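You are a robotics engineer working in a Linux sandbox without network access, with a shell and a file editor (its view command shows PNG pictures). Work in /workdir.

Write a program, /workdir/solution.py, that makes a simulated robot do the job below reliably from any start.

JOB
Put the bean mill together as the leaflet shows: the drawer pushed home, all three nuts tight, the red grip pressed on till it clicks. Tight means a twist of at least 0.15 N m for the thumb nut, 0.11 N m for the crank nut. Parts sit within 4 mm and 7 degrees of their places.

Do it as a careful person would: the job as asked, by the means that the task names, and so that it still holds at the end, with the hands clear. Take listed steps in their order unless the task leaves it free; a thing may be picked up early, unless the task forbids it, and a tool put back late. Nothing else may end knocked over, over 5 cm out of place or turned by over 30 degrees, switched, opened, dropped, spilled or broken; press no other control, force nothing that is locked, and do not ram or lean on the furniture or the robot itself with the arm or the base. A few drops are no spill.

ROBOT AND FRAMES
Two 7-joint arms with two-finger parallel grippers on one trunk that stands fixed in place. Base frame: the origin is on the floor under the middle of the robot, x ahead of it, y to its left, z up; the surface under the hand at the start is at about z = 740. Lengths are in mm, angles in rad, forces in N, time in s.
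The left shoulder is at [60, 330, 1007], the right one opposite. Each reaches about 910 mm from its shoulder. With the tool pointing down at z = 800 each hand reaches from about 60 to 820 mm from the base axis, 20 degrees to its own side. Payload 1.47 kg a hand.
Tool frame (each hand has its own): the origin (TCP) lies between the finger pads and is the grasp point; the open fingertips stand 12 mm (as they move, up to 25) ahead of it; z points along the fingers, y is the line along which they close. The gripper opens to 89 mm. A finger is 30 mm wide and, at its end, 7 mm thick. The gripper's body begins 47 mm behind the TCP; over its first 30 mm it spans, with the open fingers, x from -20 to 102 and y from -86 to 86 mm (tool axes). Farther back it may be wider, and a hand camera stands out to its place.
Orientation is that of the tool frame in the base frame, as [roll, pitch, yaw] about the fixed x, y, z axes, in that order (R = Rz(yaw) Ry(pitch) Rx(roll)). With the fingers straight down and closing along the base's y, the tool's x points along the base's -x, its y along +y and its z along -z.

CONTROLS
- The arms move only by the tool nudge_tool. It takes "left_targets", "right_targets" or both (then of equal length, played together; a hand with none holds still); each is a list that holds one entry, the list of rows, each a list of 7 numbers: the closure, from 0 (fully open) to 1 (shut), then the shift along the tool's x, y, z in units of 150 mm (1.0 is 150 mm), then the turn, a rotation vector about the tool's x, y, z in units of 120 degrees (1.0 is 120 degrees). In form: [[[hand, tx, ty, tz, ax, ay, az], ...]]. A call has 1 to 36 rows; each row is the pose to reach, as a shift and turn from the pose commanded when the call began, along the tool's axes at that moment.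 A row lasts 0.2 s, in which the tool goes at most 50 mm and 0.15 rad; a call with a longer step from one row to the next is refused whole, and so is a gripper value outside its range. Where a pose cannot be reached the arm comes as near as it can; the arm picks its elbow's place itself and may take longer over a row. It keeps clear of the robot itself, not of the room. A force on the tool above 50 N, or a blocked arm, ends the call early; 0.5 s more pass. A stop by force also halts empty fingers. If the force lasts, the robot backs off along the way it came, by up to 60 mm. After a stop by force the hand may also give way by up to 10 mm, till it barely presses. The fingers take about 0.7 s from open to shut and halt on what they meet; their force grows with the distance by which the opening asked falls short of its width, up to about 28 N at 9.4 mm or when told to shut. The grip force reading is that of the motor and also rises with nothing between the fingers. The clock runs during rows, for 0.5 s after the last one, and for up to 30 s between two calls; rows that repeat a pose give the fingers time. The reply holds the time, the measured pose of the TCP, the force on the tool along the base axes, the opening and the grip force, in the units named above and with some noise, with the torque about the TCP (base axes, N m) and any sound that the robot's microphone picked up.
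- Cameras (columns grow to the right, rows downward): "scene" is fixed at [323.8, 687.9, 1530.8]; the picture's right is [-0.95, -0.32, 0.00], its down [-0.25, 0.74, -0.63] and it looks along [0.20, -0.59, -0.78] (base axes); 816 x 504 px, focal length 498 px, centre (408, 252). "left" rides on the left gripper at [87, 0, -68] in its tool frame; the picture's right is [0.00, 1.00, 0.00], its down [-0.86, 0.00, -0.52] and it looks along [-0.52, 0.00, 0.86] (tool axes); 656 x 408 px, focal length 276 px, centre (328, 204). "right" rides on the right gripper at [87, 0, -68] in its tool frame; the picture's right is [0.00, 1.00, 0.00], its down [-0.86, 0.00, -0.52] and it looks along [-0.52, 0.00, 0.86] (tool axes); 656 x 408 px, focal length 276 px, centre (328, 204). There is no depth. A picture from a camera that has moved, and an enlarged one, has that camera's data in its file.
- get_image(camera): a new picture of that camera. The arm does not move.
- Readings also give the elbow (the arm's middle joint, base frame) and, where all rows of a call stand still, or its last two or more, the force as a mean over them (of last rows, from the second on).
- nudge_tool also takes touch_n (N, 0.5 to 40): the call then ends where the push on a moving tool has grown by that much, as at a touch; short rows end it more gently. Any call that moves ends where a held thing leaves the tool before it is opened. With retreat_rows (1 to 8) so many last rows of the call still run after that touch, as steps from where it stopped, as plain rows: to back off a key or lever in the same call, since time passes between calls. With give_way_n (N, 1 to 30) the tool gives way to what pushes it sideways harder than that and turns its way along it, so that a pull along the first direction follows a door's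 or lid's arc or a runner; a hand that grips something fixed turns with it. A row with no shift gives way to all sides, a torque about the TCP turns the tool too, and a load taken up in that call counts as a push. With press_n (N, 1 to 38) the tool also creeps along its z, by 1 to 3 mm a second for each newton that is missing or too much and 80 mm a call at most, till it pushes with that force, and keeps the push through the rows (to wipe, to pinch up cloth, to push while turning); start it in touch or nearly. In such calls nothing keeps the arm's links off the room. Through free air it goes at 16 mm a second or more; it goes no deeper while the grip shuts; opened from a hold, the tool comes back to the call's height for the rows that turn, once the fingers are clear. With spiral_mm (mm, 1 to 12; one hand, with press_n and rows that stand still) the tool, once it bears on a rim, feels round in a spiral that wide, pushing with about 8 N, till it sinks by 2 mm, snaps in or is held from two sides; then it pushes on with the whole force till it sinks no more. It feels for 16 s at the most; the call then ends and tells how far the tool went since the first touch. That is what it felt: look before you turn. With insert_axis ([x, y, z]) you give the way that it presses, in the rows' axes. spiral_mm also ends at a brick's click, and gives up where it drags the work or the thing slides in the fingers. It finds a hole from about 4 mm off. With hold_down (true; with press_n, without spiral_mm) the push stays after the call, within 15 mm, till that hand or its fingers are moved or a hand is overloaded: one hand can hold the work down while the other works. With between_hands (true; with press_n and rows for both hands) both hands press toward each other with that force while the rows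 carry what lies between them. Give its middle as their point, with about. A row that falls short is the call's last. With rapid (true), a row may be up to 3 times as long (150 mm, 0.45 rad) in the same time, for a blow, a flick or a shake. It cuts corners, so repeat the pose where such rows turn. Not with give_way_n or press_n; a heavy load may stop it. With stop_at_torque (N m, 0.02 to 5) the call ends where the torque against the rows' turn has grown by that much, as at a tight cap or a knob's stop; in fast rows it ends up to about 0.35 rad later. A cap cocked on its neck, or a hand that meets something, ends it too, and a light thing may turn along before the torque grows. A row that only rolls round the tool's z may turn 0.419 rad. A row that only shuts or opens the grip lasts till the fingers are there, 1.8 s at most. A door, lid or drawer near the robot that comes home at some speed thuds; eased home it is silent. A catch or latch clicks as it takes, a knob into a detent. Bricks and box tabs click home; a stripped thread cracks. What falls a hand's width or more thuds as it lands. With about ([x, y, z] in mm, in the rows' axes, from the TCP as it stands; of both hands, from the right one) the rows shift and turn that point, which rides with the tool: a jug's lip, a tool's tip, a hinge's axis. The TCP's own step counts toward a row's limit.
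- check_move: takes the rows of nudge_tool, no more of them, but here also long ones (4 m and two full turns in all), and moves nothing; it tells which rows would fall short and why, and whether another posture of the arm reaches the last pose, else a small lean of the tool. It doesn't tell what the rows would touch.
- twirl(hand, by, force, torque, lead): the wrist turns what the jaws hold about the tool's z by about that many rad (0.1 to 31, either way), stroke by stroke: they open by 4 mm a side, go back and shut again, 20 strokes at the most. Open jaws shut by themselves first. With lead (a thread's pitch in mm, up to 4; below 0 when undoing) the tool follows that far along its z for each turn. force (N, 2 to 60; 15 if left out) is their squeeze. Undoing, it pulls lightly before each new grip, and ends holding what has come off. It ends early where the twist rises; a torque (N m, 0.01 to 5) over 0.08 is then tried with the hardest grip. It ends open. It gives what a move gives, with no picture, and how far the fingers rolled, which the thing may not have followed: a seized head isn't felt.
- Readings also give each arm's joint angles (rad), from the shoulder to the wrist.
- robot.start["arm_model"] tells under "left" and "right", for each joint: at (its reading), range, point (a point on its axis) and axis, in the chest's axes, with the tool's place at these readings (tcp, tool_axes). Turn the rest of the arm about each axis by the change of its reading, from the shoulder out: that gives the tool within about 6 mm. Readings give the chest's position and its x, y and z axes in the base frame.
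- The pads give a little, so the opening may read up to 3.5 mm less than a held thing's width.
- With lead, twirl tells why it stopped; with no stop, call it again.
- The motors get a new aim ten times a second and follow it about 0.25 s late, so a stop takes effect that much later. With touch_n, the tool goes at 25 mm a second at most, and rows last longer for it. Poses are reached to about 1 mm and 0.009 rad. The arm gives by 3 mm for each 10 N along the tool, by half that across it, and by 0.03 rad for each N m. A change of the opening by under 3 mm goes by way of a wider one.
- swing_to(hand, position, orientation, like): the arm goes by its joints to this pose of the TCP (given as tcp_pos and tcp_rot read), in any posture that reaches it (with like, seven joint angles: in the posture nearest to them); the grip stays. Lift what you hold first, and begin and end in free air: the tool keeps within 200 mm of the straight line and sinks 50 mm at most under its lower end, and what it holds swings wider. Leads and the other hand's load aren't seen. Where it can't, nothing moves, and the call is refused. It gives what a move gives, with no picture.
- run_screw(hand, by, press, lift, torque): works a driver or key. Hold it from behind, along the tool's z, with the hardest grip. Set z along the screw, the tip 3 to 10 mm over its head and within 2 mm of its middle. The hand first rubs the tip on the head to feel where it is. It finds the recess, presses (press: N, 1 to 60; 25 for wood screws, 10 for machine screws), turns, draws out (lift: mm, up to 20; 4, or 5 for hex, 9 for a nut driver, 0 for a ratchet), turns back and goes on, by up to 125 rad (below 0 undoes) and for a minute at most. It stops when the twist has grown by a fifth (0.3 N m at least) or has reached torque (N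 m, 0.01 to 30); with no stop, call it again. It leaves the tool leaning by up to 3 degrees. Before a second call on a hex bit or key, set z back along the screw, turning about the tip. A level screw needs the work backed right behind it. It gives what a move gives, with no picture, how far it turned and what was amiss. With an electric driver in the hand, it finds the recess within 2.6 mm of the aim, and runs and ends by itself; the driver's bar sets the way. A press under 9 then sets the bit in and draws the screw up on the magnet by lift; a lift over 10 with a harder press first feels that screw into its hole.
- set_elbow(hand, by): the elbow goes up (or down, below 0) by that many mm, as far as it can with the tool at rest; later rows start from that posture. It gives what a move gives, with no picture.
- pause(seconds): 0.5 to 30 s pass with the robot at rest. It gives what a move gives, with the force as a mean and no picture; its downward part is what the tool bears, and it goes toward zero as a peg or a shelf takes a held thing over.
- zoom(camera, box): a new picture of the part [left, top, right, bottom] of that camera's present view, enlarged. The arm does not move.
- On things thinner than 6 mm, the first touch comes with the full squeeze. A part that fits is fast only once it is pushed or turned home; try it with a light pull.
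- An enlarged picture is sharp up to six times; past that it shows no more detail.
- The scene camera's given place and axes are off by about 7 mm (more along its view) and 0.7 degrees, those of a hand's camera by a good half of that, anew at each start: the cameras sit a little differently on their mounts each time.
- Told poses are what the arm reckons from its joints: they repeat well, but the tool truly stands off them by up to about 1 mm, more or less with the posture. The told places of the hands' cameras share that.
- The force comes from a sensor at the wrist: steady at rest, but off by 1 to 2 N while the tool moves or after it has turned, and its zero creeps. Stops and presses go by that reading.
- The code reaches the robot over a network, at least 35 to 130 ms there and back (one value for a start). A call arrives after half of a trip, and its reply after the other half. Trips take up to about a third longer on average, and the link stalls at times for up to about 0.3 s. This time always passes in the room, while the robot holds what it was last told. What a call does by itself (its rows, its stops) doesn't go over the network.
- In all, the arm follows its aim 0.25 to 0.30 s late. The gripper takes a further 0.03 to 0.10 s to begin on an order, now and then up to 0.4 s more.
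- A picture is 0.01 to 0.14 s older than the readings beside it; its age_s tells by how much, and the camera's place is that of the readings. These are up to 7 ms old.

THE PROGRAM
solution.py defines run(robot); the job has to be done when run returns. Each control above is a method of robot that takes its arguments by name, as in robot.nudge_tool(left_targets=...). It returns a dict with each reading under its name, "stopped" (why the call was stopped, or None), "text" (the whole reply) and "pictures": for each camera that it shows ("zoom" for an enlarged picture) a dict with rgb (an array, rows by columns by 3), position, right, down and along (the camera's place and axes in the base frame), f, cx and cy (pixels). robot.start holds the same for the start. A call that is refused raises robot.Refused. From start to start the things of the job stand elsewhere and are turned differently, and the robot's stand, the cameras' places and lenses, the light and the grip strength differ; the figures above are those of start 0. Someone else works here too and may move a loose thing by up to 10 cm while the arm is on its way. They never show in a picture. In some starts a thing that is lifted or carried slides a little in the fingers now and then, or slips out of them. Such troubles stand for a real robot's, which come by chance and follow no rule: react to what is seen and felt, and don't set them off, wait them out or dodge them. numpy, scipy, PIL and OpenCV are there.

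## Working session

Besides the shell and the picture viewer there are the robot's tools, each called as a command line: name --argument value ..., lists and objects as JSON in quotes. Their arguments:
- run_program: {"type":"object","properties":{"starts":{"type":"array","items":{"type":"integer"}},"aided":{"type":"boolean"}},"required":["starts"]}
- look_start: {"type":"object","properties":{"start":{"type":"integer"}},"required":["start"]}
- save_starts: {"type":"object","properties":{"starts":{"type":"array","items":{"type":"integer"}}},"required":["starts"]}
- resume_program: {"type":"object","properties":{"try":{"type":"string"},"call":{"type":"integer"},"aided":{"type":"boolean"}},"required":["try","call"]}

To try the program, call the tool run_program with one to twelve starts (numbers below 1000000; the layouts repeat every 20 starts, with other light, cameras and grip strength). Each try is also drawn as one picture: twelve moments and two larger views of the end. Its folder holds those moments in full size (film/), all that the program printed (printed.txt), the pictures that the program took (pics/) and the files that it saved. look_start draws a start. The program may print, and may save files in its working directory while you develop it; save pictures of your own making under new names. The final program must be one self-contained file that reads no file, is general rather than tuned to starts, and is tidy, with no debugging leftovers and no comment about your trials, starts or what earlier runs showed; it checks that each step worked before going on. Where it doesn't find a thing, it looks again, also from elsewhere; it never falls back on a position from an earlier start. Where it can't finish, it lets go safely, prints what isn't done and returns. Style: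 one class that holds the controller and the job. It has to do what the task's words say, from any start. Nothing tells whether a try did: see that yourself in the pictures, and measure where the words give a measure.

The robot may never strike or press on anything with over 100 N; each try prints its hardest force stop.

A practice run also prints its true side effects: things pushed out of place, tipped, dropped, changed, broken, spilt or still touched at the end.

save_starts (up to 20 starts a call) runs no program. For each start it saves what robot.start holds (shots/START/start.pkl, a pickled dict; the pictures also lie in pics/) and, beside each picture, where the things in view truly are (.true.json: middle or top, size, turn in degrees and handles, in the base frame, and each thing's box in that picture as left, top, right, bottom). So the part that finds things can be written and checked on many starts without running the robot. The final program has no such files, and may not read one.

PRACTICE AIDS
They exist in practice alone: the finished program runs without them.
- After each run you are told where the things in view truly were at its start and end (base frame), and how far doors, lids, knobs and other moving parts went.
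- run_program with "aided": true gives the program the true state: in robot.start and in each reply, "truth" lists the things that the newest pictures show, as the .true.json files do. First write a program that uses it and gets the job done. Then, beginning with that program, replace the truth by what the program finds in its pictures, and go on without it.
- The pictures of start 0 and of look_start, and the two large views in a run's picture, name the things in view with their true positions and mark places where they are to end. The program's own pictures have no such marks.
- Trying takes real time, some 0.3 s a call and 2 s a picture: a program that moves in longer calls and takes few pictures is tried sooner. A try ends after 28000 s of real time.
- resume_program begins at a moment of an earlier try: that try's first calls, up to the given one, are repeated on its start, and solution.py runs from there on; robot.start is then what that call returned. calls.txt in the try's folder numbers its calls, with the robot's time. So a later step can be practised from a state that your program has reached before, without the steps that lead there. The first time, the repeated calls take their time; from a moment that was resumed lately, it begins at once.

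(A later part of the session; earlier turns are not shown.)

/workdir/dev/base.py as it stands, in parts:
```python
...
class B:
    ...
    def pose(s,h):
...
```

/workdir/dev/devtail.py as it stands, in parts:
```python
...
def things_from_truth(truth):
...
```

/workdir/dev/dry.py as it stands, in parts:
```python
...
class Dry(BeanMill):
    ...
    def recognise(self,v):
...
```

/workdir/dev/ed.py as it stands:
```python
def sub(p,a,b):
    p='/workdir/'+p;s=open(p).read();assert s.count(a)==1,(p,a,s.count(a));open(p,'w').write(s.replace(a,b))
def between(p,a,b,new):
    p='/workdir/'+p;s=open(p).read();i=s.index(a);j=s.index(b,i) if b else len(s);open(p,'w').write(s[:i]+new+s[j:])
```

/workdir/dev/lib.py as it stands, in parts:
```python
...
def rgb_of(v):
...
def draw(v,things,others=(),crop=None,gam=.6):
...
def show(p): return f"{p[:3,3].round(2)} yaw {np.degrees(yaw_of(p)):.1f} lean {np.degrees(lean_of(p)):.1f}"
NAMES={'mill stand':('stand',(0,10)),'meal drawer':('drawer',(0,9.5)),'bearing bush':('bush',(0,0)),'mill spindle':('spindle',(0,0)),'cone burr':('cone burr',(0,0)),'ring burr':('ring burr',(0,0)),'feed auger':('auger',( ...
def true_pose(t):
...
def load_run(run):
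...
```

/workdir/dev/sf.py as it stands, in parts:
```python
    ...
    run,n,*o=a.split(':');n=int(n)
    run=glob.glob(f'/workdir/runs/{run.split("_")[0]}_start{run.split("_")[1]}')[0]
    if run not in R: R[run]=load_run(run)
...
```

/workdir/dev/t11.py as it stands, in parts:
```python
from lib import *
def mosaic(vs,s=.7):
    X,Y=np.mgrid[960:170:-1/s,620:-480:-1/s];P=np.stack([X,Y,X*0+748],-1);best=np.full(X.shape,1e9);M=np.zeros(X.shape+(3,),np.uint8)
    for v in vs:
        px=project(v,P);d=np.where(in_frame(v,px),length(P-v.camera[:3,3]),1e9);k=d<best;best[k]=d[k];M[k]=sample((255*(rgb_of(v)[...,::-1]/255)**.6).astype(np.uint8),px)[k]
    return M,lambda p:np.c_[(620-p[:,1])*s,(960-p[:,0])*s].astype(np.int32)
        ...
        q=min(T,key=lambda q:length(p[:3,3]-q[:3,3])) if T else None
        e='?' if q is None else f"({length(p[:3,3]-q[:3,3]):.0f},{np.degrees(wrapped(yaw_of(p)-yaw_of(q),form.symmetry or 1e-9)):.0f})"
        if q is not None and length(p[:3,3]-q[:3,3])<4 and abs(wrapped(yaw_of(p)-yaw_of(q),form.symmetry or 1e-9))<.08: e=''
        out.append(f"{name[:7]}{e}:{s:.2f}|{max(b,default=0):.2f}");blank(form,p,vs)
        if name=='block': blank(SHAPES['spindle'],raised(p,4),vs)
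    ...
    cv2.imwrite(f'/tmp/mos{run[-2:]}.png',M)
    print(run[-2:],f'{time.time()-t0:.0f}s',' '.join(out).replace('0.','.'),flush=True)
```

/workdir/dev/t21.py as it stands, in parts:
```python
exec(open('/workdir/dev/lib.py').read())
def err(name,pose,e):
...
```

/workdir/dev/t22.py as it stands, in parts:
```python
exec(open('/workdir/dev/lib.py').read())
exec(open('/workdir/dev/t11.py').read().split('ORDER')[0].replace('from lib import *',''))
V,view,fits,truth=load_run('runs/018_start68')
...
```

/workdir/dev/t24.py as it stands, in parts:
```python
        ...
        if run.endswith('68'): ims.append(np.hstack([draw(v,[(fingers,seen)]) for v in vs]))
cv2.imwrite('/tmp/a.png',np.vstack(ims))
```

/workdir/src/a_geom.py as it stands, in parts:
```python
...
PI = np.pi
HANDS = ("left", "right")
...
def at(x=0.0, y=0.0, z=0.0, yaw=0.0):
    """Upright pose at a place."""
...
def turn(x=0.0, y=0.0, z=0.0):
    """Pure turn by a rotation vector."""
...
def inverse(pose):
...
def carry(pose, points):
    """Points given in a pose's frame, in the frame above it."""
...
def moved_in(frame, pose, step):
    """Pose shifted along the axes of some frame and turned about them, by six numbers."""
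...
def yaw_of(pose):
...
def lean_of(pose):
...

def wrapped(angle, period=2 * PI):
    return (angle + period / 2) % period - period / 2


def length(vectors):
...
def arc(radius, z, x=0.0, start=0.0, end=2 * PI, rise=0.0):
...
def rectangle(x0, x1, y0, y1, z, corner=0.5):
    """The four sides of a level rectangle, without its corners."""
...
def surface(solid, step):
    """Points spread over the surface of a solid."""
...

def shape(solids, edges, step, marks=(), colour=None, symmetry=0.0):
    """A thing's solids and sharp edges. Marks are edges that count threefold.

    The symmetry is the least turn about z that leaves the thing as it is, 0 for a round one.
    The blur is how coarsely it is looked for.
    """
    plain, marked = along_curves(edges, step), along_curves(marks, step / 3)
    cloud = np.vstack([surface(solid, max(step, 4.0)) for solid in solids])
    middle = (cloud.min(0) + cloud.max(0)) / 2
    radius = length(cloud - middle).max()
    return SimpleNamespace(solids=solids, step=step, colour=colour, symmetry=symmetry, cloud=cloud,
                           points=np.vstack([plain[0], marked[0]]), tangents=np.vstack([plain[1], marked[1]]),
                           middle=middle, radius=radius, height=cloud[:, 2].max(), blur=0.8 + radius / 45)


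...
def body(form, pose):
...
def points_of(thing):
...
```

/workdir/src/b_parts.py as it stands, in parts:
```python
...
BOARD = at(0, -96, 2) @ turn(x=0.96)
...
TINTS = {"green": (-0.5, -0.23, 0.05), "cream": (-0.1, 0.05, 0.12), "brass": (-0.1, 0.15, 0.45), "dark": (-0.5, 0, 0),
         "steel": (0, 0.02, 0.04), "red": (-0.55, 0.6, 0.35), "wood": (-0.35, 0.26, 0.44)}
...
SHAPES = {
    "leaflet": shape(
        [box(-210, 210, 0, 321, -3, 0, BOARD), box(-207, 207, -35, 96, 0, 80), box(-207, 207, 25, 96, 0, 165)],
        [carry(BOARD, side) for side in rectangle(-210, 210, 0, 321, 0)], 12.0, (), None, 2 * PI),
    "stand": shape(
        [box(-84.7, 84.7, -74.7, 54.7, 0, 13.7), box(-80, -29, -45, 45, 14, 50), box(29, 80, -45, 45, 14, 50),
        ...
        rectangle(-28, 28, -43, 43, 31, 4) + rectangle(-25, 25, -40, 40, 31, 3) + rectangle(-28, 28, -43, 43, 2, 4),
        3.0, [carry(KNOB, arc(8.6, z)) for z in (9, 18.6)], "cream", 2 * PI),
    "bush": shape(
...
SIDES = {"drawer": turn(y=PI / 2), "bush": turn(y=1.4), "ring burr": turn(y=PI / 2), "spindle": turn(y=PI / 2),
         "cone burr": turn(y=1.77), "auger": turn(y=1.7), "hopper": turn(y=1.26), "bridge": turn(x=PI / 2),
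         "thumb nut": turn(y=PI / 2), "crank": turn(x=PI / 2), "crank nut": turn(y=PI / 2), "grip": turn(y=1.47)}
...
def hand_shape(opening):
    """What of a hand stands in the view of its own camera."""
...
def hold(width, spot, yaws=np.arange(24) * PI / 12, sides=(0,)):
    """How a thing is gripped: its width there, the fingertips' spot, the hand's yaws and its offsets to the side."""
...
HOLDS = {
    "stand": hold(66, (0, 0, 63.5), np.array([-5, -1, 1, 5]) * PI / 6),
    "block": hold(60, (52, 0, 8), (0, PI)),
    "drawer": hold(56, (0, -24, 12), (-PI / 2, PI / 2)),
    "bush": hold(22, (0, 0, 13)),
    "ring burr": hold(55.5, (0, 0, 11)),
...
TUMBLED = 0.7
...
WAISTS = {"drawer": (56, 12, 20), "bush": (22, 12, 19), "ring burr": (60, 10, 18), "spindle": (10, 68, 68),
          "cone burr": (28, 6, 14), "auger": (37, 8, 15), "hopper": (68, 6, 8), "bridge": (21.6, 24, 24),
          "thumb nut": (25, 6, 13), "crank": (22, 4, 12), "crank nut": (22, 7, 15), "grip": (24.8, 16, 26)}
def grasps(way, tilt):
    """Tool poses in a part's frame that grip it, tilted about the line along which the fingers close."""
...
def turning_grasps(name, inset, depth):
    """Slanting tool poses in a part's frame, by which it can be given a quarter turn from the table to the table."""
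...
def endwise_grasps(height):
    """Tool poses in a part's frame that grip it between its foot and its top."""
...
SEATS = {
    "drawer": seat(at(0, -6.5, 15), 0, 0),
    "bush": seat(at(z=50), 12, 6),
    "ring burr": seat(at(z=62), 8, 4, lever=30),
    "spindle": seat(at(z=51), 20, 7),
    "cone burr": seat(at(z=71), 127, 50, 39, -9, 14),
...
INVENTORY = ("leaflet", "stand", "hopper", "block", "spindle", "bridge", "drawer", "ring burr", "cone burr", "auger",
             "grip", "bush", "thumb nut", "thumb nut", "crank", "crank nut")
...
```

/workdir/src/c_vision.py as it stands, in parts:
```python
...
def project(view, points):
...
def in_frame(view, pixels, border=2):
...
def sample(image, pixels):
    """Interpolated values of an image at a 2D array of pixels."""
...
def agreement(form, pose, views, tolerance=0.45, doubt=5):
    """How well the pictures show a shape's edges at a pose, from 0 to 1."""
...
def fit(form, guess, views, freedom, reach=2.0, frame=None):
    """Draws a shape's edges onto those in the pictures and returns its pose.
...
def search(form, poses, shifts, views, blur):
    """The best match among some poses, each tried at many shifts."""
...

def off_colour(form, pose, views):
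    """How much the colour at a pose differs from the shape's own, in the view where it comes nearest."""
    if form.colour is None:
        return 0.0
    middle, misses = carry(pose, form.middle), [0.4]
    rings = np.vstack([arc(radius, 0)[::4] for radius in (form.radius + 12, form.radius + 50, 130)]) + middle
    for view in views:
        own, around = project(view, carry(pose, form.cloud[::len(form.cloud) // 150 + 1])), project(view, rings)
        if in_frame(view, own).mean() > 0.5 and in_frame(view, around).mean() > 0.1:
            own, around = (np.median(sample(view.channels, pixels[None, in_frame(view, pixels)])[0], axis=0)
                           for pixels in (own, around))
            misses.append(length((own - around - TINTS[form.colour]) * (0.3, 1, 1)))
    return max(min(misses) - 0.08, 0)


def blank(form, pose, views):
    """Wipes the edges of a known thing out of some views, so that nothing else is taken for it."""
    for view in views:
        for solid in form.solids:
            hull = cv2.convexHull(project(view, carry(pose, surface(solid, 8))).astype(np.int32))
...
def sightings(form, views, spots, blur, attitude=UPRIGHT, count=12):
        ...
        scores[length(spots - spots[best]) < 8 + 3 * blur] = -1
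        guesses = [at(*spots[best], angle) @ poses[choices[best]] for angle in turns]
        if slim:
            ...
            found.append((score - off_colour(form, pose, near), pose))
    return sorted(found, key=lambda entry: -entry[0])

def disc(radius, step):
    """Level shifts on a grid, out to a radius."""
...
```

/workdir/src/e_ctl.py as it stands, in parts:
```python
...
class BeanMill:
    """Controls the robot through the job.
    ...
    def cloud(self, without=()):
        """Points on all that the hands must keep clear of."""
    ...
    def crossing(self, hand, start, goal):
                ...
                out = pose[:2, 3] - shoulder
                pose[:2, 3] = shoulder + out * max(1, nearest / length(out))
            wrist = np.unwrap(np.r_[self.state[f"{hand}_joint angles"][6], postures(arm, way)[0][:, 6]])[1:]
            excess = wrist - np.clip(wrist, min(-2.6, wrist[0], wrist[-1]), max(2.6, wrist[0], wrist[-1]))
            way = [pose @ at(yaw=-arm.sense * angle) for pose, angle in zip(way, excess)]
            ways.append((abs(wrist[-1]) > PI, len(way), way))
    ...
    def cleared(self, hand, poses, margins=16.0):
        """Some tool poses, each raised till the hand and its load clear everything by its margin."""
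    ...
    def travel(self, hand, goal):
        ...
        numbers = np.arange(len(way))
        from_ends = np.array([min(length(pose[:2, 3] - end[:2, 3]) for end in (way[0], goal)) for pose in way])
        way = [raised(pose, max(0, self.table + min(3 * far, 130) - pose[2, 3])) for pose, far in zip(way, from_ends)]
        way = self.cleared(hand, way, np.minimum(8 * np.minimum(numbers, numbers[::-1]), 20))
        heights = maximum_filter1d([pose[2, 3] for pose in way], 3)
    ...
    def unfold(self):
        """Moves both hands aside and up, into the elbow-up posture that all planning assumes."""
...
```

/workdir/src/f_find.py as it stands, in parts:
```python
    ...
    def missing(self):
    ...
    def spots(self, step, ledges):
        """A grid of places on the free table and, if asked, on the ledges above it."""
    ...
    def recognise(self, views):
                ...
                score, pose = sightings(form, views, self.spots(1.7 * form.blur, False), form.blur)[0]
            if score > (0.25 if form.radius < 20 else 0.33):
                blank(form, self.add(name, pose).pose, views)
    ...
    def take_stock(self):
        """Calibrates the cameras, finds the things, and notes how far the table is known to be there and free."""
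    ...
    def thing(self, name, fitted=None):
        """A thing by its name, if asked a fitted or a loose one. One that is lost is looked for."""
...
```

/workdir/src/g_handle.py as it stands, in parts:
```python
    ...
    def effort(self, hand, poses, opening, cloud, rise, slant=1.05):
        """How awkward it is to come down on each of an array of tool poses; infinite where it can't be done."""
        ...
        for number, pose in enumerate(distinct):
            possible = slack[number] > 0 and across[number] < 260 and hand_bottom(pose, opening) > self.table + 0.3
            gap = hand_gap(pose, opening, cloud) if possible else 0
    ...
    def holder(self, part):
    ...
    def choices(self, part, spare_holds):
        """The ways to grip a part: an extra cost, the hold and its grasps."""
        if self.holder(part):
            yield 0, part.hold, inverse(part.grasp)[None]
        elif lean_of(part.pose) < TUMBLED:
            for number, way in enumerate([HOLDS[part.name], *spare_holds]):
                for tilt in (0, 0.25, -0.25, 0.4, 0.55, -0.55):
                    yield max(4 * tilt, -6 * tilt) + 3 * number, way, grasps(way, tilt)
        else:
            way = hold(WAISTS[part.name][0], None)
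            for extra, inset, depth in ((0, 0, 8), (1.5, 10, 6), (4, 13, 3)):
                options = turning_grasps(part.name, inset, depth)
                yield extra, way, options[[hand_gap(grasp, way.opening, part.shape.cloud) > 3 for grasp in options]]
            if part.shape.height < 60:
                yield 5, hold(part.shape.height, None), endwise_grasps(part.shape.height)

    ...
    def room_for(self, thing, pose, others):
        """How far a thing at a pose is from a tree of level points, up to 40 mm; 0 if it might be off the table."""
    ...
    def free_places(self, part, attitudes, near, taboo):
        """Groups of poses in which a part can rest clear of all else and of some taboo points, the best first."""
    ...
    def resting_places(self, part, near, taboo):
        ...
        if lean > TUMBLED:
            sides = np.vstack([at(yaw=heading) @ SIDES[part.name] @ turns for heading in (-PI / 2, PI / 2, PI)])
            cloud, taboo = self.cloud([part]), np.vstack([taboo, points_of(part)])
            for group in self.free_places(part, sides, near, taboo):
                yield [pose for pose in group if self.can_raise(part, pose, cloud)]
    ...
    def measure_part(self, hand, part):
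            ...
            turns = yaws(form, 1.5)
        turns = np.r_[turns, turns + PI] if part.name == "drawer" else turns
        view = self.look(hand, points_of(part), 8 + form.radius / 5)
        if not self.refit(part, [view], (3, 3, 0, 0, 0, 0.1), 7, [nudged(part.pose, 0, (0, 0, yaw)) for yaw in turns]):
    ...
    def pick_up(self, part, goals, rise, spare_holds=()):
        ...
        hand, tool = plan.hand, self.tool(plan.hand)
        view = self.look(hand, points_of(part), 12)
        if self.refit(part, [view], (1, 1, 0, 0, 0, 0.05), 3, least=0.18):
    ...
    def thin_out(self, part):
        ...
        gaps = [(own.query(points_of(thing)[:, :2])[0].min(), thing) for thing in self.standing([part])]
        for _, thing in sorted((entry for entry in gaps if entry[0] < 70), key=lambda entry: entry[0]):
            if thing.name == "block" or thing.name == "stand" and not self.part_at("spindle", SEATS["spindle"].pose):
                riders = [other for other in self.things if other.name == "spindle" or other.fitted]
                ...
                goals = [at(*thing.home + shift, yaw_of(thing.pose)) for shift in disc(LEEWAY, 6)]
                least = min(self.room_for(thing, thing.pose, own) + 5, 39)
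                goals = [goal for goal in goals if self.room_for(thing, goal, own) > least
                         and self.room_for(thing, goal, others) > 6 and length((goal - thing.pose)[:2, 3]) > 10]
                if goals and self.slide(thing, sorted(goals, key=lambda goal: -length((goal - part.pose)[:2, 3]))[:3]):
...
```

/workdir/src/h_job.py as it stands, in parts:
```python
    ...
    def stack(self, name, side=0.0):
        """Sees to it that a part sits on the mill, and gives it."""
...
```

```bash
cd /workdir && cat > /tmp/e4.py <<'E'
exec(open('/workdir/dev/ed.py').read())
G='src/g_handle.py'
between(G,'''        if self.holder(part):
            yield 0, part.hold''','            way = hold(WAISTS','''        if self.holder(part):
            yield 0, part.hold, inverse(part.grasp)[None]
            return
        for number, way in enumerate([HOLDS[part.name], *spare_holds]):
            for tilt in (0, 0.25, -0.25, 0.4, 0.55, -0.55):
                yield max(4 * tilt, -6 * tilt) + 3 * number, way, grasps(way, tilt)
        if lean_of(part.pose) > TUMBLED:
''')
sub(G,'''            sides = np.vstack([at(yaw=heading) @ SIDES[part.name] @ turns for heading in (-PI / 2, PI / 2, PI)])
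''','''            side = turn(y=lean - 1.5) if lean > 2.5 and part.name not in ("bridge", "crank") else SIDES[part.name]
            sides = np.vstack([at(yaw=heading) @ side @ turns for heading in np.arange(4) * PI / 2])
''')
sub(G,'''        for _, thing in sorted((entry for entry in gaps if entry[0] < 70), key=lambda entry: entry[0]):
''','''        for gap, thing in sorted((entry for entry in gaps if entry[0] < 70), key=lambda entry: entry[0]):
''')
sub(G,'''                least = min(self.room_for(thing, thing.pose, own) + 5, 39)
''','')
sub(G,'own) > least\n','own) > gap + 5\n')
E='src/e_ctl.py'
sub(E,'''                pose[:2, 3] = shoulder + out * max(1, nearest / length(out))
''','''                pose[:2, 3] = shoulder + out * max(1, nearest / length(out))
                from_ends = min(length(pose[:2, 3] - end[:2, 3]) for end in (start, goal))
                pose[2, 3] = max(pose[2, 3], self.table + min(3 * from_ends, 130))
''')
between(E,'        from_ends = np.array([min','        way = self.cleared(hand, way, np.min','')
E
python3 /tmp/e4.py && ./build.sh && cd dev && cat > /tmp/t.py <<'E'
import sys;sys.path.insert(0,'.')
from dry import *
L=pickle.load(open('layouts.pkl','rb'))
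for s in range(20):
  r=SimpleNamespace(start=pickle.load(open(f'../shots/{s}/start.pkl','rb')));m=Dry(r);m.layout=L[s];m.notes=[];m.t=0;m.target='';m.now='unfold the arms'
  m.unfold();m.now='x';m.take_stock();S=m.thing('stand').pose
  for n in ('drawer','bush','ring burr'): t=m.thing(n);t.pose=S@SEATS[n].pose;t.fitted=True
  p=m.thing('spindle');G=turning_grasps('spindle',13,3);P=S@SEATS['spindle'].pose@G;o=[]
  for h in HANDS:
    c=m.effort(h,P,19,m.cloud([p]),55);ok=np.isfinite(c);o+=[h[0],ok.sum(),c.min().round(1),sorted(set(np.round(np.arcsin(P[ok][:,2,0]),1).tolist()))]
  print(s,S[:2,3].round(),round(np.degrees(yaw_of(S))),*o)
E
python3 /tmp/t.py
```

```text
1933 solution.py
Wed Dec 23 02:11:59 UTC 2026
0 [567.  99.] -87 l 168 0.4 [-1.0, -0.9, -0.7, -0.6, -0.1, 0.1, 0.6, 0.7, 0.9, 1.0] r 147 0.8 [-1.0, -0.9, -0.7, -0.6, -0.1, 0.1, 0.6, 0.7, 0.9, 1.0]
1 [549. 119.] -83 l 187 0.4 [-1.0, -0.9, -0.7, -0.6, -0.1, 0.1, 0.6, 0.7, 0.9, 1.0] r 146 0.8 [-1.0, -0.9, -0.7, -0.6, -0.1, 0.1, 0.6, 0.7, 0.9, 1.0]
2 [456. 106.] -1 l 199 0.3 [-1.0, -0.9, -0.7, -0.6, -0.1, 0.1, 0.6, 0.7, 0.9, 1.0] r 170 0.8 [-1.0, -0.9, -0.7, -0.6, -0.1, 0.1, 0.6, 0.7, 0.9, 1.0]
3 [565. 112.] -90 l 168 0.4 [-1.0, -0.9, -0.7, -0.6, -0.1, 0.1, 0.6, 0.7, 0.9, 1.0] r 143 0.8 [-1.0, -0.9, -0.7, -0.6, -0.1, 0.1, 0.6, 0.7, 0.9, 1.0]
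4 [474.  95.] 161 l 202 0.3 [-1.0, -0.9, -0.7, -0.6, -0.1, 0.1, 0.6, 0.7, 0.9, 1.0] r 163 0.8 [-1.0, -0.9, -0.7, -0.6, -0.1, 0.1, 0.6, 0.7, 0.9, 1.0]
5 [504. -56.] -92 l 166 0.6 [-1.0, -0.9, -0.7, -0.6, -0.1, 0.1, 0.6, 0.7, 0.9, 1.0] r 189 0.4 [-1.0, -0.9, -0.7, -0.6, -0.1, 0.1, 0.6, 0.7, 0.9, 1.0]
6 [584.  72.] 95 l 163 0.4 [-1.0, -0.9, -0.7, -0.6, -0.1, 0.1, 0.6, 0.7, 0.9, 1.0] r 147 0.7 [-1.0, -0.9, -0.7, -0.6, -0.1, 0.1, 0.6, 0.7, 0.9, 1.0]
7 [413.  50.] -90 l 198 0.4 [-1.0, -0.9, -0.7, -0.6, -0.1, 0.1, 0.6, 0.7, 0.9, 1.0] r 199 0.5 [-1.0, -0.9, -0.7, -0.6, -0.1, 0.1, 0.6, 0.7, 0.9, 1.0]
8 [403.  18.] 81 l 205 0.4 [-1.0, -0.9, -0.7, -0.6, -0.1, 0.1, 0.6, 0.7, 0.9, 1.0] r 213 0.4 [-1.0, -0.9, -0.7, -0.6, -0.1, 0.1, 0.6, 0.7, 0.9, 1.0]
9 [414.  92.] 87 l 196 0.5 [-1.0, -0.9, -0.7, -0.6, -0.1, 0.1, 0.6, 0.7, 0.9, 1.0] r 195 0.7 [-1.0, -0.9, -0.7, -0.6, -0.1, 0.1, 0.6, 0.7, 0.9, 1.0]
10 [515. 105.] -90 l 185 0.4 [-1.0, -0.9, -0.7, -0.6, -0.1, 0.1, 0.6, 0.7, 0.9, 1.0] r 159 0.7 [-1.0, -0.9, -0.7, -0.6, -0.1, 0.1, 0.6, 0.7, 0.9, 1.0]
11 [577.  46.] -89 l 161 0.4 [-1.0, -0.9, -0.7, -0.6, -0.1, 0.1, 0.6, 0.7, 0.9, 1.0] r 156 0.5 [-1.0, -0.9, -0.7, -0.6, -0.1, 0.1, 0.6, 0.7, 0.9, 1.0]
12 [459.  54.] -83 l 205 0.4 [-1.0, -0.9, -0.7, -0.6, -0.1, 0.1, 0.6, 0.7, 0.9, 1.0] r 179 0.6 [-1.0, -0.9, -0.7, -0.6, -0.1, 0.1, 0.6, 0.7, 0.9, 1.0]
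13 [533.  -5.] -88 l 168 0.4 [-1.0, -0.9, -0.7, -0.6, -0.1, 0.1, 0.6, 0.7, 0.9, 1.0] r 165 0.4 [-1.0, -0.9, -0.7, -0.6, -0.1, 0.1, 0.6, 0.7, 0.9, 1.0]
14 [401.  23.] -94 l 203 0.4 [-1.0, -0.9, -0.7, -0.6, -0.1, 0.1, 0.6, 0.7, 0.9, 1.0] r 210 0.4 [-1.0, -0.9, -0.7, -0.6, -0.1, 0.1, 0.6, 0.7, 0.9, 1.0]
15 [531. 151.] -88 l 180 0.5 [-1.0, -0.9, -0.7, -0.6, -0.1, 0.1, 0.6, 0.7, 0.9, 1.0] r 141 0.9 [-1.0, -0.9, -0.7, -0.6, -0.1, 0.1, 0.6, 0.7, 0.9, 1.0]
16 [629. 132.] 178 l 191 0.4 [-1.0, -0.9, -0.7, -0.6, -0.1, 0.1, 0.6, 0.7, 0.9, 1.0] r 71 0.9 [-1.0, -0.9, -0.7, -0.6, 0.1, 0.6, 0.7, 0.9, 1.0]
17 [567.  18.] -15 l 196 0.4 [-1.0, -0.9, -0.7, -0.6, -0.1, 0.1, 0.6, 0.7, 0.9, 1.0] r 161 0.5 [-1.0, -0.9, -0.7, -0.6, -0.1, 0.1, 0.6, 0.7, 0.9, 1.0]
18 [627. 137.] -90 l 156 0.4 [-1.0, -0.9, -0.7, -0.6, -0.1, 0.1, 0.6, 0.7, 0.9, 1.0] r 73 1.0 [-1.0, -0.9, -0.7, -0.6, 0.1, 0.6, 0.7, 0.9, 1.0]
19 [564. 102.] -85 l 171 0.4 [-1.0, -0.9, -0.7, -0.6, -0.1, 0.1, 0.6, 0.7, 0.9, 1.0] r 146 0.8 [-1.0, -0.9, -0.7, -0.6, -0.1, 0.1, 0.6, 0.7, 0.9, 1.0]
```

```bash
cd /workdir && cat > /tmp/e4.py <<'E'
exec(open('/workdir/dev/ed.py').read())
G='src/g_handle.py'
sub('src/a_geom.py','def wrapped(','''def level_roll(pose):
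    """The turn about its own z that brings the y of a lying pose level."""
    return at(yaw=np.arctan2(pose[2, 1], pose[2, 0]) * (abs(pose[2, 2]) < 0.9))


def wrapped(''')
sub(G,'options = turning_grasps(','options = level_roll(part.pose) @ turning_grasps(')
sub(G,'None), endwise_grasps(','None), level_roll(part.pose) @ endwise_grasps(')
sub(G,'self.free_places(part, sides, near, taboo)','self.free_places(part, sides @ inverse(level_roll(part.pose)), near, taboo)')
sub(G,'> self.table + 0.3','> self.table')
E
python3 /tmp/e4.py && ./build.sh && cat > dev/t25.py <<'E'
exec(open('/workdir/dev/lib.py').read())
for run in sorted(glob.glob('/workdir/runs/'+sys.argv[1]))[int(sys.argv[2])::2]:
    V,view,fits,truth=load_run(run);th=things_from_truth(truth);t0=time.time()
    E=[e for e in V.values() if e['step']==1];E=[e for e in E if not e['things']][-18:]
    vs=[view(e) for e in E]
    for v,e in zip(vs,E): v.covers=[body(hand_shape(e['width']),e['tool'])]
    m=BeanMill.__new__(BeanMill);m.things=[];m.table=740.;m.fence=np.zeros((1,3));m.held={};m.last_seen={}
    out=[];old=globals().get('old') or sightings
    def sightings(form,*a):
        f=old(form,*a);name=[n for n in SHAPES if SHAPES[n] is form][0];T=[t.pose for t in th if t.name==name]
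        s,p=f[0];b=[s for s,q in f if length(p[:3,3]-q[:3,3])>8 or (form.radius>45 and form.symmetry>PI and abs(wrapped(yaw_of(p)-yaw_of(q)))>1)]
        q=min(T,key=lambda q:length(p[:3,3]-q[:3,3])) if T else None
        e='?' if q is None else f"({length(p[:3,3]-q[:3,3]):.0f},{np.degrees(wrapped(yaw_of(p)-yaw_of(q),form.symmetry or 1e-9)):.0f})"
        if q is not None and length(p[:3,3]-q[:3,3])<4 and (abs(wrapped(yaw_of(p)-yaw_of(q),form.symmetry or 1e-9))<.08 or form.radius<45): e=''
        if e or s-max(b,default=0)<.1 and name!='thumb nut' or s<.4: out.append(f"{name[:7]}{e}:{s:.2f}|{max(b,default=0):.2f}")
        return f
    m.recognise(vs);print(run[-2:],f'{time.time()-t0:.0f}s',m.missing(),' '.join(out).replace('0.','.'),flush=True)
E
export OMP_NUM_THREADS=1; (python3 dev/t25.py '018*' 0 > /tmp/d0.txt 2>&1 & python3 dev/t25.py '018*' 1 > /tmp/d1.txt 2>&1; wait; cat /tmp/d0.txt /tmp/d1.txt | cut -c1-300)
```

```text
1938 solution.py
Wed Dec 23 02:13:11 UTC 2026
60 65s [] leaflet?:.68|.63 drawer:.33|.27 thumb n:.37|.00 crank:.46|.40 crank n:.38|.19
62 71s [] leaflet:.61|.59 drawer(5,1):.47|.39 thumb n:.38|.13 crank n:.31|.23
64 69s [] leaflet?:.63|.57 drawer:.46|.44 crank:.44|.36 crank n:.30|.19
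66 63s [] drawer(5,0):.39|.21 thumb n:.39|.00 crank n:.39|.22
68 61s ['ring burr', 'cone burr'] drawer(5,1):.45|.31 ring bu:.31|.17 cone bu:.30|.26 auger:.36|.25 grip(6,-0):.35|.00 bush(6,0):.36|.32 thumb n:.40|.00 crank n:.26|.20
70 56s [] leaflet?:.69|.54 drawer(3,-180):.37|.28
61 70s [] thumb n:.36|.00 crank n:.38|.17
63 79s [] leaflet?:.63|.49 crank n:.38|.16
65 60s [] leaflet?:.66|.56 cone bu:.48|.39 crank n:.31|.19
67 57s [] leaflet(4,0):.59|.57 ring bu:.35|.15 thumb n:.37|.00 crank n:.31|.21
69 67s [] leaflet(289,-1):.62|.62 drawer(697,109):.41|.41 crank:.49|.41 crank n:.36|.17
71 57s [] leaflet?:.60|.50 block?:.67|.36 crank n:.36|.20
```

```bash
cd /workdir && cat > dev/t26.py <<'E'
exec(open('/workdir/dev/lib.py').read())
name=sys.argv[1];ims=[]
for r in sys.argv[2:]:
    run=glob.glob(f'/workdir/runs/{r.split("_")[0]}_start{r.split("_")[1]}')[0]
    V,view,fits,truth=load_run(run);th=things_from_truth(truth);p=[t.pose for t in th if t.name==name][0];form=SHAPES[name]
    E=[e for e in V.values() if e['step']==1 and not e['things']][-18:];vs=[view(e) for e in E]
    vs=[v for v in vs if in_frame(v,project(v,carry(p,form.points))).mean()>.6]
    row=[]
    for v in vs[:4]:
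        q=fit(form,search(form,[p],disc(6,.5),[v],.6),[v],(2,2,0,0,0,.03),1);im=draw(v,[(form,q)],crop=320);cv2.putText(im,f'{r} {v.number} {agreement(form,q,[v],1):.2f} {off_colour(form,q,[v]):.2f}',(5,15),0,.5,(0,0,255),1);row.append(im)
    while len(row)<4: row.append(row[0]*0)
    ims.append(np.hstack(row))
cv2.imwrite('/tmp/a.png',np.vstack(ims))
E
rm -f /tmp/a.png; python3 dev/t26.py drawer 018_69 018_70 018_60
```

```text
(no output)
```

View /tmp/a.png

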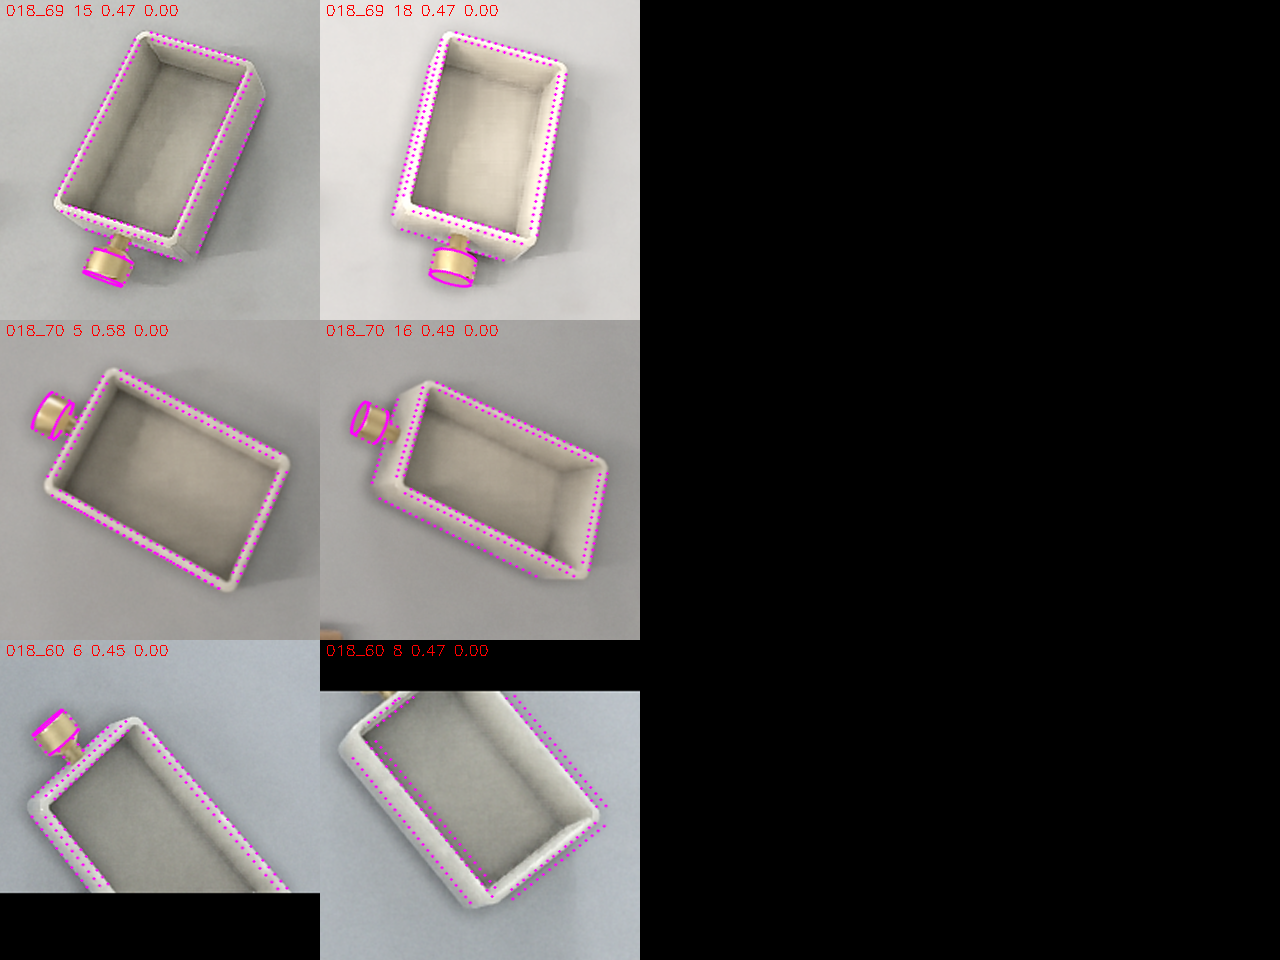

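```bash
cd /workdir && cat > /tmp/e4.py <<'E'
exec(open('/workdir/dev/ed.py').read())
sub('src/g_handle.py','''        turns = np.r_[turns, turns + PI] if part.name == "drawer" else turns
''','')
sub('src/g_handle.py','points_of(part), 8 + form.radius / 5)','points_of(part), 12)')
between('src/c_vision.py','def off_colour','def blank','''def off_colour(form, pose, views):
    """How much the colours at a pose differ from the shape's own, each in the view where it comes nearest."""
    rings = np.vstack([arc(radius, 0)[::4] for radius in (form.radius + 12, form.radius + 50, 130)])
    total = 0.0
    for colour, points, weight in form.patches:
        misses = [0.4]
        for view in views:
            own = project(view, carry(pose, points[::len(points) // 150 + 1]))
            around = project(view, rings + carry(pose, form.middle))
            if in_frame(view, own).mean() > 0.5 and in_frame(view, around).mean() > 0.1:
                own, around = (np.median(sample(view.channels, pixels[None, in_frame(view, pixels)])[0], axis=0)
                               for pixels in (own, around))
                misses.append(length((own - around - TINTS[colour]) * (0.3, 1, 1)))
        total += max(weight * min(misses) - 0.08, 0)
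    return total


''')
A='src/a_geom.py'
sub(A,'colour=None, symmetry=0.0):','colour=None, symmetry=0.0, trim=None):')
sub(A,'''    The blur is how coarsely it is looked for.
''','''    The trim is the colour of the last solid, if it has its own. The blur is how coarsely the thing is looked for.
''')
sub(A,'''    return SimpleNamespace(solids=solids, step=step, colour=colour, symmetry''','''    patches = [patch for patch in ((colour, cloud, 1.0), (trim, surface(solids[-1], 3), 0.6)) if patch[0]]
    return SimpleNamespace(solids=solids, step=step, patches=patches, symmetry''')
sub('src/b_parts.py','"cream", 2 * PI),','"cream", 2 * PI, "brass"),')
sub('dev/t25.py',"    m.recognise(vs);","    M,tr=mosaic(vs);m.recognise(vs)\n    for t in m.things: cv2.polylines(M,[cv2.convexHull(tr(points_of(t)))],True,(255,0,255))\n    cv2.imwrite(f'/tmp/mos{run[-2:]}.png',M)\n    ")
s=open('/workdir/dev/t11.py').read();open('/workdir/dev/lib.py','a').write(s[s.index('def mosaic'):s.index('ORDER')])
E
python3 /tmp/e4.py; grep -n '\.colour' src/*.py; export OMP_NUM_THREADS=1; (python3 dev/t25.py '018*' 0 > /tmp/d0.txt 2>&1 & python3 dev/t25.py '018*' 1 > /tmp/d1.txt 2>&1; wait; cat /tmp/d0.txt /tmp/d1.txt | grep -e drawer -e Error| cut -c1-300)
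```

```text
60 54s ['drawer'] leaflet?:.68|.63 drawer:.33|.11 thumb n:.37|.00 crank:.46|.40 crank n:.38|.19
62 62s [] leaflet:.61|.59 drawer(5,1):.47|.23 thumb n:.38|.13 crank n:.31|.23
66 59s [] drawer(5,0):.39|.05 thumb n:.39|.00 crank n:.39|.22
68 68s ['ring burr', 'cone burr'] drawer(5,1):.45|.15 ring bu:.31|.17 cone bu:.30|.26 auger:.36|.25 grip(6,-0):.35|.00 bush(6,0):.36|.32 thumb n:.40|.00 crank n:.26|.20
70 65s ['drawer'] leaflet?:.69|.54 drawer(3,-180):.21|.12
```

View /tmp/mos69.png

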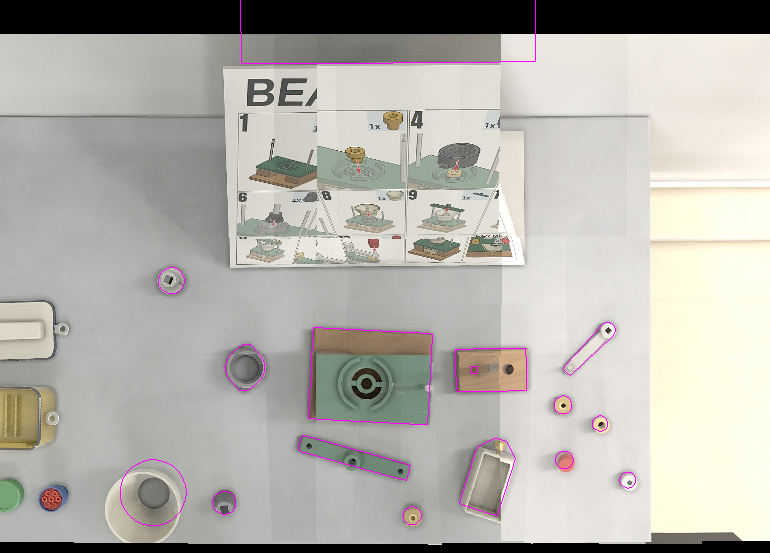

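```bash
cd /workdir && cat > /tmp/e4.py <<'E'
exec(open('/workdir/dev/ed.py').read())
between('src/c_vision.py','        guesses = [at(*spots[best], angle)','    return sorted(found','''        guess = at(*spots[best]) @ poses[choices[best]]
        near = [view for view in views if in_frame(view, project(view, carry(guess, form.points))).mean() > 0.2]
        flips = [moved_in(at(*pivot), guess, (0, 0, 0, 0, 0, PI)) for pivot in (guess[:3, 3], spots[best]) if slim]
        for start in (guess, *flips):
            guesses = [moved_in(at(*spots[best]), start, (0, 0, 0, 0, 0, angle)) for angle in turns]
            for group in filter(None, ([view for view in near if view.hand == hand] for hand in HANDS)):
                pose = search(form, guesses, disc(3 * blur, blur / 2), group, blur / 2)
                pose = fit(form, pose, group, (3, 3, 0, 0, 0, 0.03), blur / 2)
                score = agreement(form, pose, group, blur / 2, len(form.points) // (6 if form.radius < 200 else 1))
                found.append((score - off_colour(form, pose, near), pose))
''')
sub('src/f_find.py','score > (0.25 if form.radius < 20 else 0.33)','score > 0.25')
sub('dev/t25.py',"length(p[:3,3]-q[:3,3])>8 or","length(p[:3,3]-q[:3,3])>8+12*(name=='leaflet') or")
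sub('dev/t25.py',"or s<.4:","or s<.33 or name=='leaflet':")
sub('dev/t25.py',"if e['step']==1]","if e.get('step',1)==1]")
E
python3 /tmp/e4.py; export OMP_NUM_THREADS=1; (timeout 570 python3 dev/t25.py '018*' 0 > /tmp/d0.txt 2>&1 & timeout 570 python3 dev/t25.py '018*' 1 > /tmp/d1.txt 2>&1; wait; cat /tmp/d0.txt /tmp/d1.txt | cut -c1-300)
```

```text
60 76s [] leaflet?:.40|.32 stand:.59|.49 drawer:.33|.20 crank:.46|.40
62 82s [] leaflet(11,0):.37|.36 drawer(5,1):.47|.34 crank n:.31|.23
64 73s [] leaflet?:.46|.33 stand:.61|.51 crank:.44|.36 crank n:.30|.19
66 73s [] leaflet:.37|.28 block:.67|.60 drawer(5,0):.39|.21
68 70s [] leaflet(4,-0):.44|.37 stand:.57|.48 drawer(5,1):.45|.25 ring bu:.31|.17 cone bu:.30|.26 grip(6,-0):.35|.00 bush(6,0):.36|.32 crank n:.26|.20
70 71s [] leaflet?:.44|.32 stand:.65|.58 block:.65|.58
61 79s [] leaflet:.43|.32 stand:.59|.51 block:.61|.54
63 87s [] leaflet?:.40|.29 stand:.57|.48 block:.58|.52
65 68s [] leaflet?:.37|.31 stand:.63|.54 cone bu:.48|.39 crank n:.31|.19
67 64s [] leaflet:.31|.24 block:.61|.53 crank n:.31|.21
69 62s [] leaflet:.33|.32
71 76s [] leaflet?:.35|.26 block?:.67|.52
```

```bash
cd /workdir && rm -f /tmp/a.png && cat > /tmp/t.py <<'E'
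exec(open('/workdir/dev/lib.py').read())
ims=[]
for r in ('69','62'):
    V,view,fits,truth=load_run('runs/018_start'+r);th=things_from_truth(truth);p=[t.pose for t in th if t.name=='leaflet'][0];form=SHAPES['leaflet']
    E=[e for e in V.values() if e['step']==1 and not e['things']][-18:];vs=[view(e) for e in E]
    vs.sort(key=lambda v:-in_frame(v,project(v,carry(p,form.points))).mean());print([(v.hand[0],round(in_frame(v,project(v,carry(p,form.points))).mean(),2).item(),round(agreement(form,p,[v],3),2)) for v in vs[:10]])
    for v in vs[:2]:
        X,Y=np.meshgrid(np.arange(-240,240,.8),np.arange(340,-20,-.8));px=project(v,carry(p@BOARD,np.stack([X,Y,X*0],-1)))
        im=sample((255*(rgb_of(v)[...,::-1]/255)**.8).astype(np.uint8),px)
        cv2.rectangle(im,(int(30/.8),int(19/.8)),(int(450/.8),int(340/.8)),(255,0,255),1);ims.append(im)
cv2.imwrite('/tmp/a.png',np.vstack([np.hstack(ims[:2]),np.hstack(ims[2:])]))
E
python3 /tmp/t.py
```

```text
[('l', 0.31, 0.68), ('l', 0.28, 0.62), ('r', 0.27, 0.67), ('l', 0.23, 0.61), ('r', 0.16, 0.14), ('l', 0.15, 0.57), ('l', 0.15, 0.58), ('l', 0.15, 0.09), ('l', 0.1, 0.56), ('l', 0.07, 0.22)]
[('l', 0.35, 0.68), ('l', 0.33, 0.41), ('r', 0.33, 0.63), ('r', 0.31, 0.58), ('l', 0.3, 0.55), ('r', 0.29, 0.67), ('l', 0.28, 0.73), ('l', 0.16, 0.59), ('r', 0.15, 0.63), ('l', 0.13, 0.57)]
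```

View /tmp/a.png

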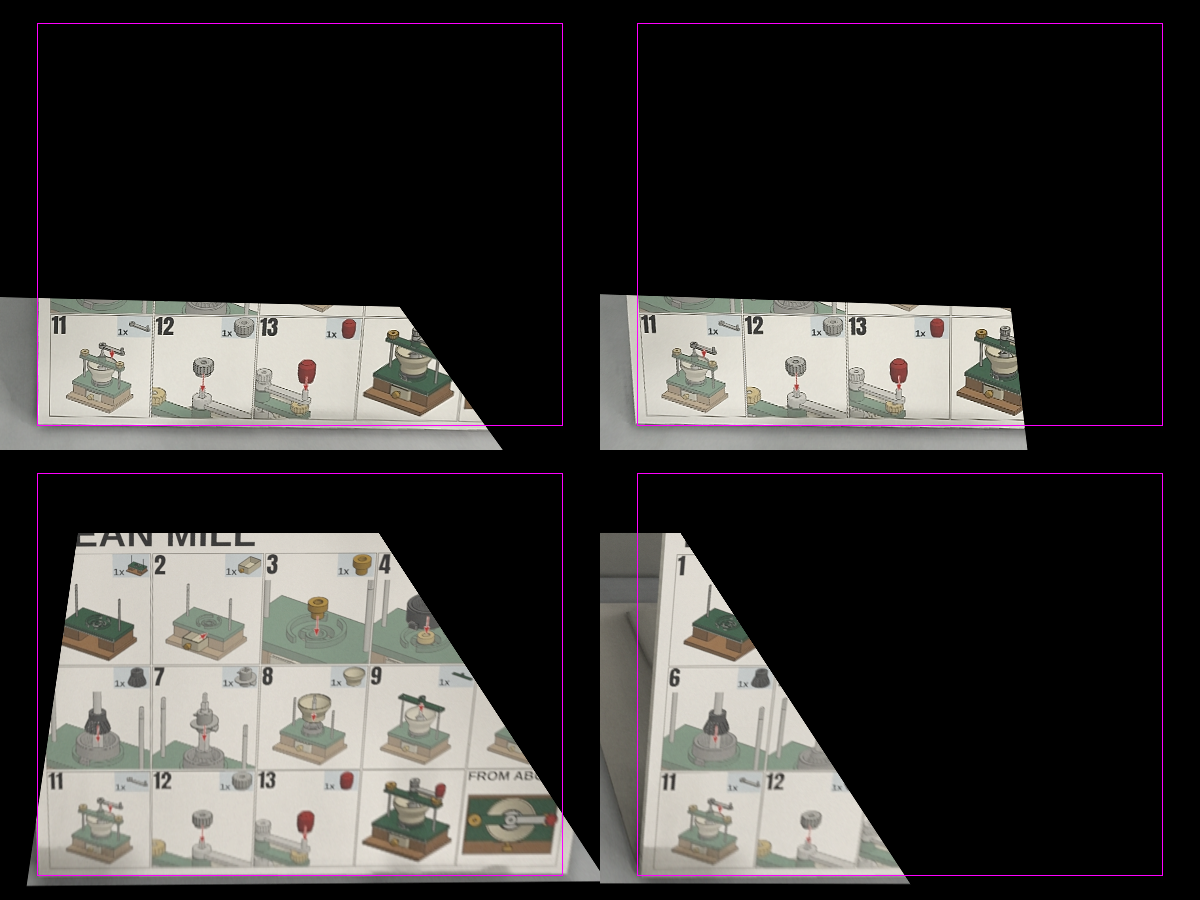

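```bash
cd /workdir && python3 - <<'E'
import json,glob
for s in range(20):
    T={t['name']:t for f in glob.glob(f'shots/{s}/pics/*.true.json') for t in (lambda d:d if isinstance(d,list) else d['things'])(json.load(open(f)))}
    if 'mill leaflet' in T: t=T['mill leaflet'];print(s,t['centre'],t['size'],t['yaw'],T.get('mill stand',{}).get('centre'),end=' | ')
E
cat > /tmp/e4.py <<'E'
exec(open('/workdir/dev/ed.py').read())
sub('src/b_parts.py','''        [carry(BOARD, side) for side in rectangle(-210, 210, 0, 321, 0)], 12.0, (), None, 2 * PI),
''','''        [carry(BOARD, side) for side in rectangle(-210, 210, 0, 87, 0)]
        + [carry(BOARD, [(x, 8, 0), (x, 87, 0)]) for x in range(-200, 201, 80)], 8.0, (), None, 2 * PI),
''')
sub('src/c_vision.py','(6 if form.radius < 200 else 1)','(6 if form.radius < 200 else 2)')
sub('dev/t25.py',"m.last_seen={}\n","m.last_seen={}\n    if len(sys.argv)>3: INVENTORY=sys.argv[3].split(',')\n")
E
python3 /tmp/e4.py; export OMP_NUM_THREADS=1; echo; (timeout 570 python3 dev/t25.py '018*' 0 leaflet > /tmp/d0.txt 2>&1 & timeout 570 python3 dev/t25.py '018*' 1 leaflet > /tmp/d1.txt 2>&1; wait; cat /tmp/d0.txt /tmp/d1.txt | cut -c1-300)
```

```text
1 [826.0, 121.0, 873.0] [420.0, 193.0, 265.0] -90.0 [539.0, 118.0, 823.0] | 2 [718.0, -80.0, 873.0] [420.0, 193.0, 265.0] -90.0 [456.0, 96.0, 823.0] | 4 [726.0, 50.0, 873.0] [420.0, 193.0, 265.0] -88.0 [477.0, 104.0, 823.0] | 5 [777.0, -50.0, 873.0] [420.0, 193.0, 265.0] -90.0 [494.0, -56.0, 823.0] | 7 [668.0, 31.0, 873.0] [420.0, 193.0, 265.0] -90.0 [403.0, 50.0, 823.0] | 8 [727.0, 50.0, 873.0] [420.0, 193.0, 265.0] -90.0 [413.0, 16.0, 823.0] | 9 [678.0, 84.0, 873.0] [420.0, 193.0, 265.0] -89.0 [424.0, 91.0, 823.0] | 12 [727.0, 50.0, 873.0] [420.0, 193.0, 265.0] -90.0 [449.0, 53.0, 823.0] | 14 [677.0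, 0.0, 873.0] [420.0, 193.0, 265.0] -90.0 [391.0, 24.0, 823.0] | 15 [780.0, 118.0, 873.0] [420.0, 193.0, 265.0] -90.0 [521.0, 151.0, 823.0] | 
60 8s [] leaflet?:.57|.48
62 10s [] leaflet:.53|.44
64 9s [] leaflet?:.50|.41
66 8s [] leaflet:.51|.43
68 11s [] leaflet:.55|.47
70 8s [] leaflet?:.54|.46
61 8s [] leaflet:.54|.46
63 6s [] leaflet?:.51|.43
65 7s [] leaflet?:.53|.46
67 8s [] leaflet:.47|.40
69 9s [] leaflet:.51|.41
71 7s [] leaflet?:.47|.40
```

```bash
cd /workdir && rm -f /tmp/a.png && python3 -c "
import cv2,numpy as np
I=[cv2.resize(cv2.imread(f'/tmp/mos{k}.png'),None,fx=.55,fy=.55,interpolation=cv2.INTER_AREA) for k in (60,63,64,65,70,71)]
cv2.imwrite('/tmp/a.png',np.vstack([np.hstack(I[:3]),np.hstack(I[3:])]))"
```

```text
(no output)
```

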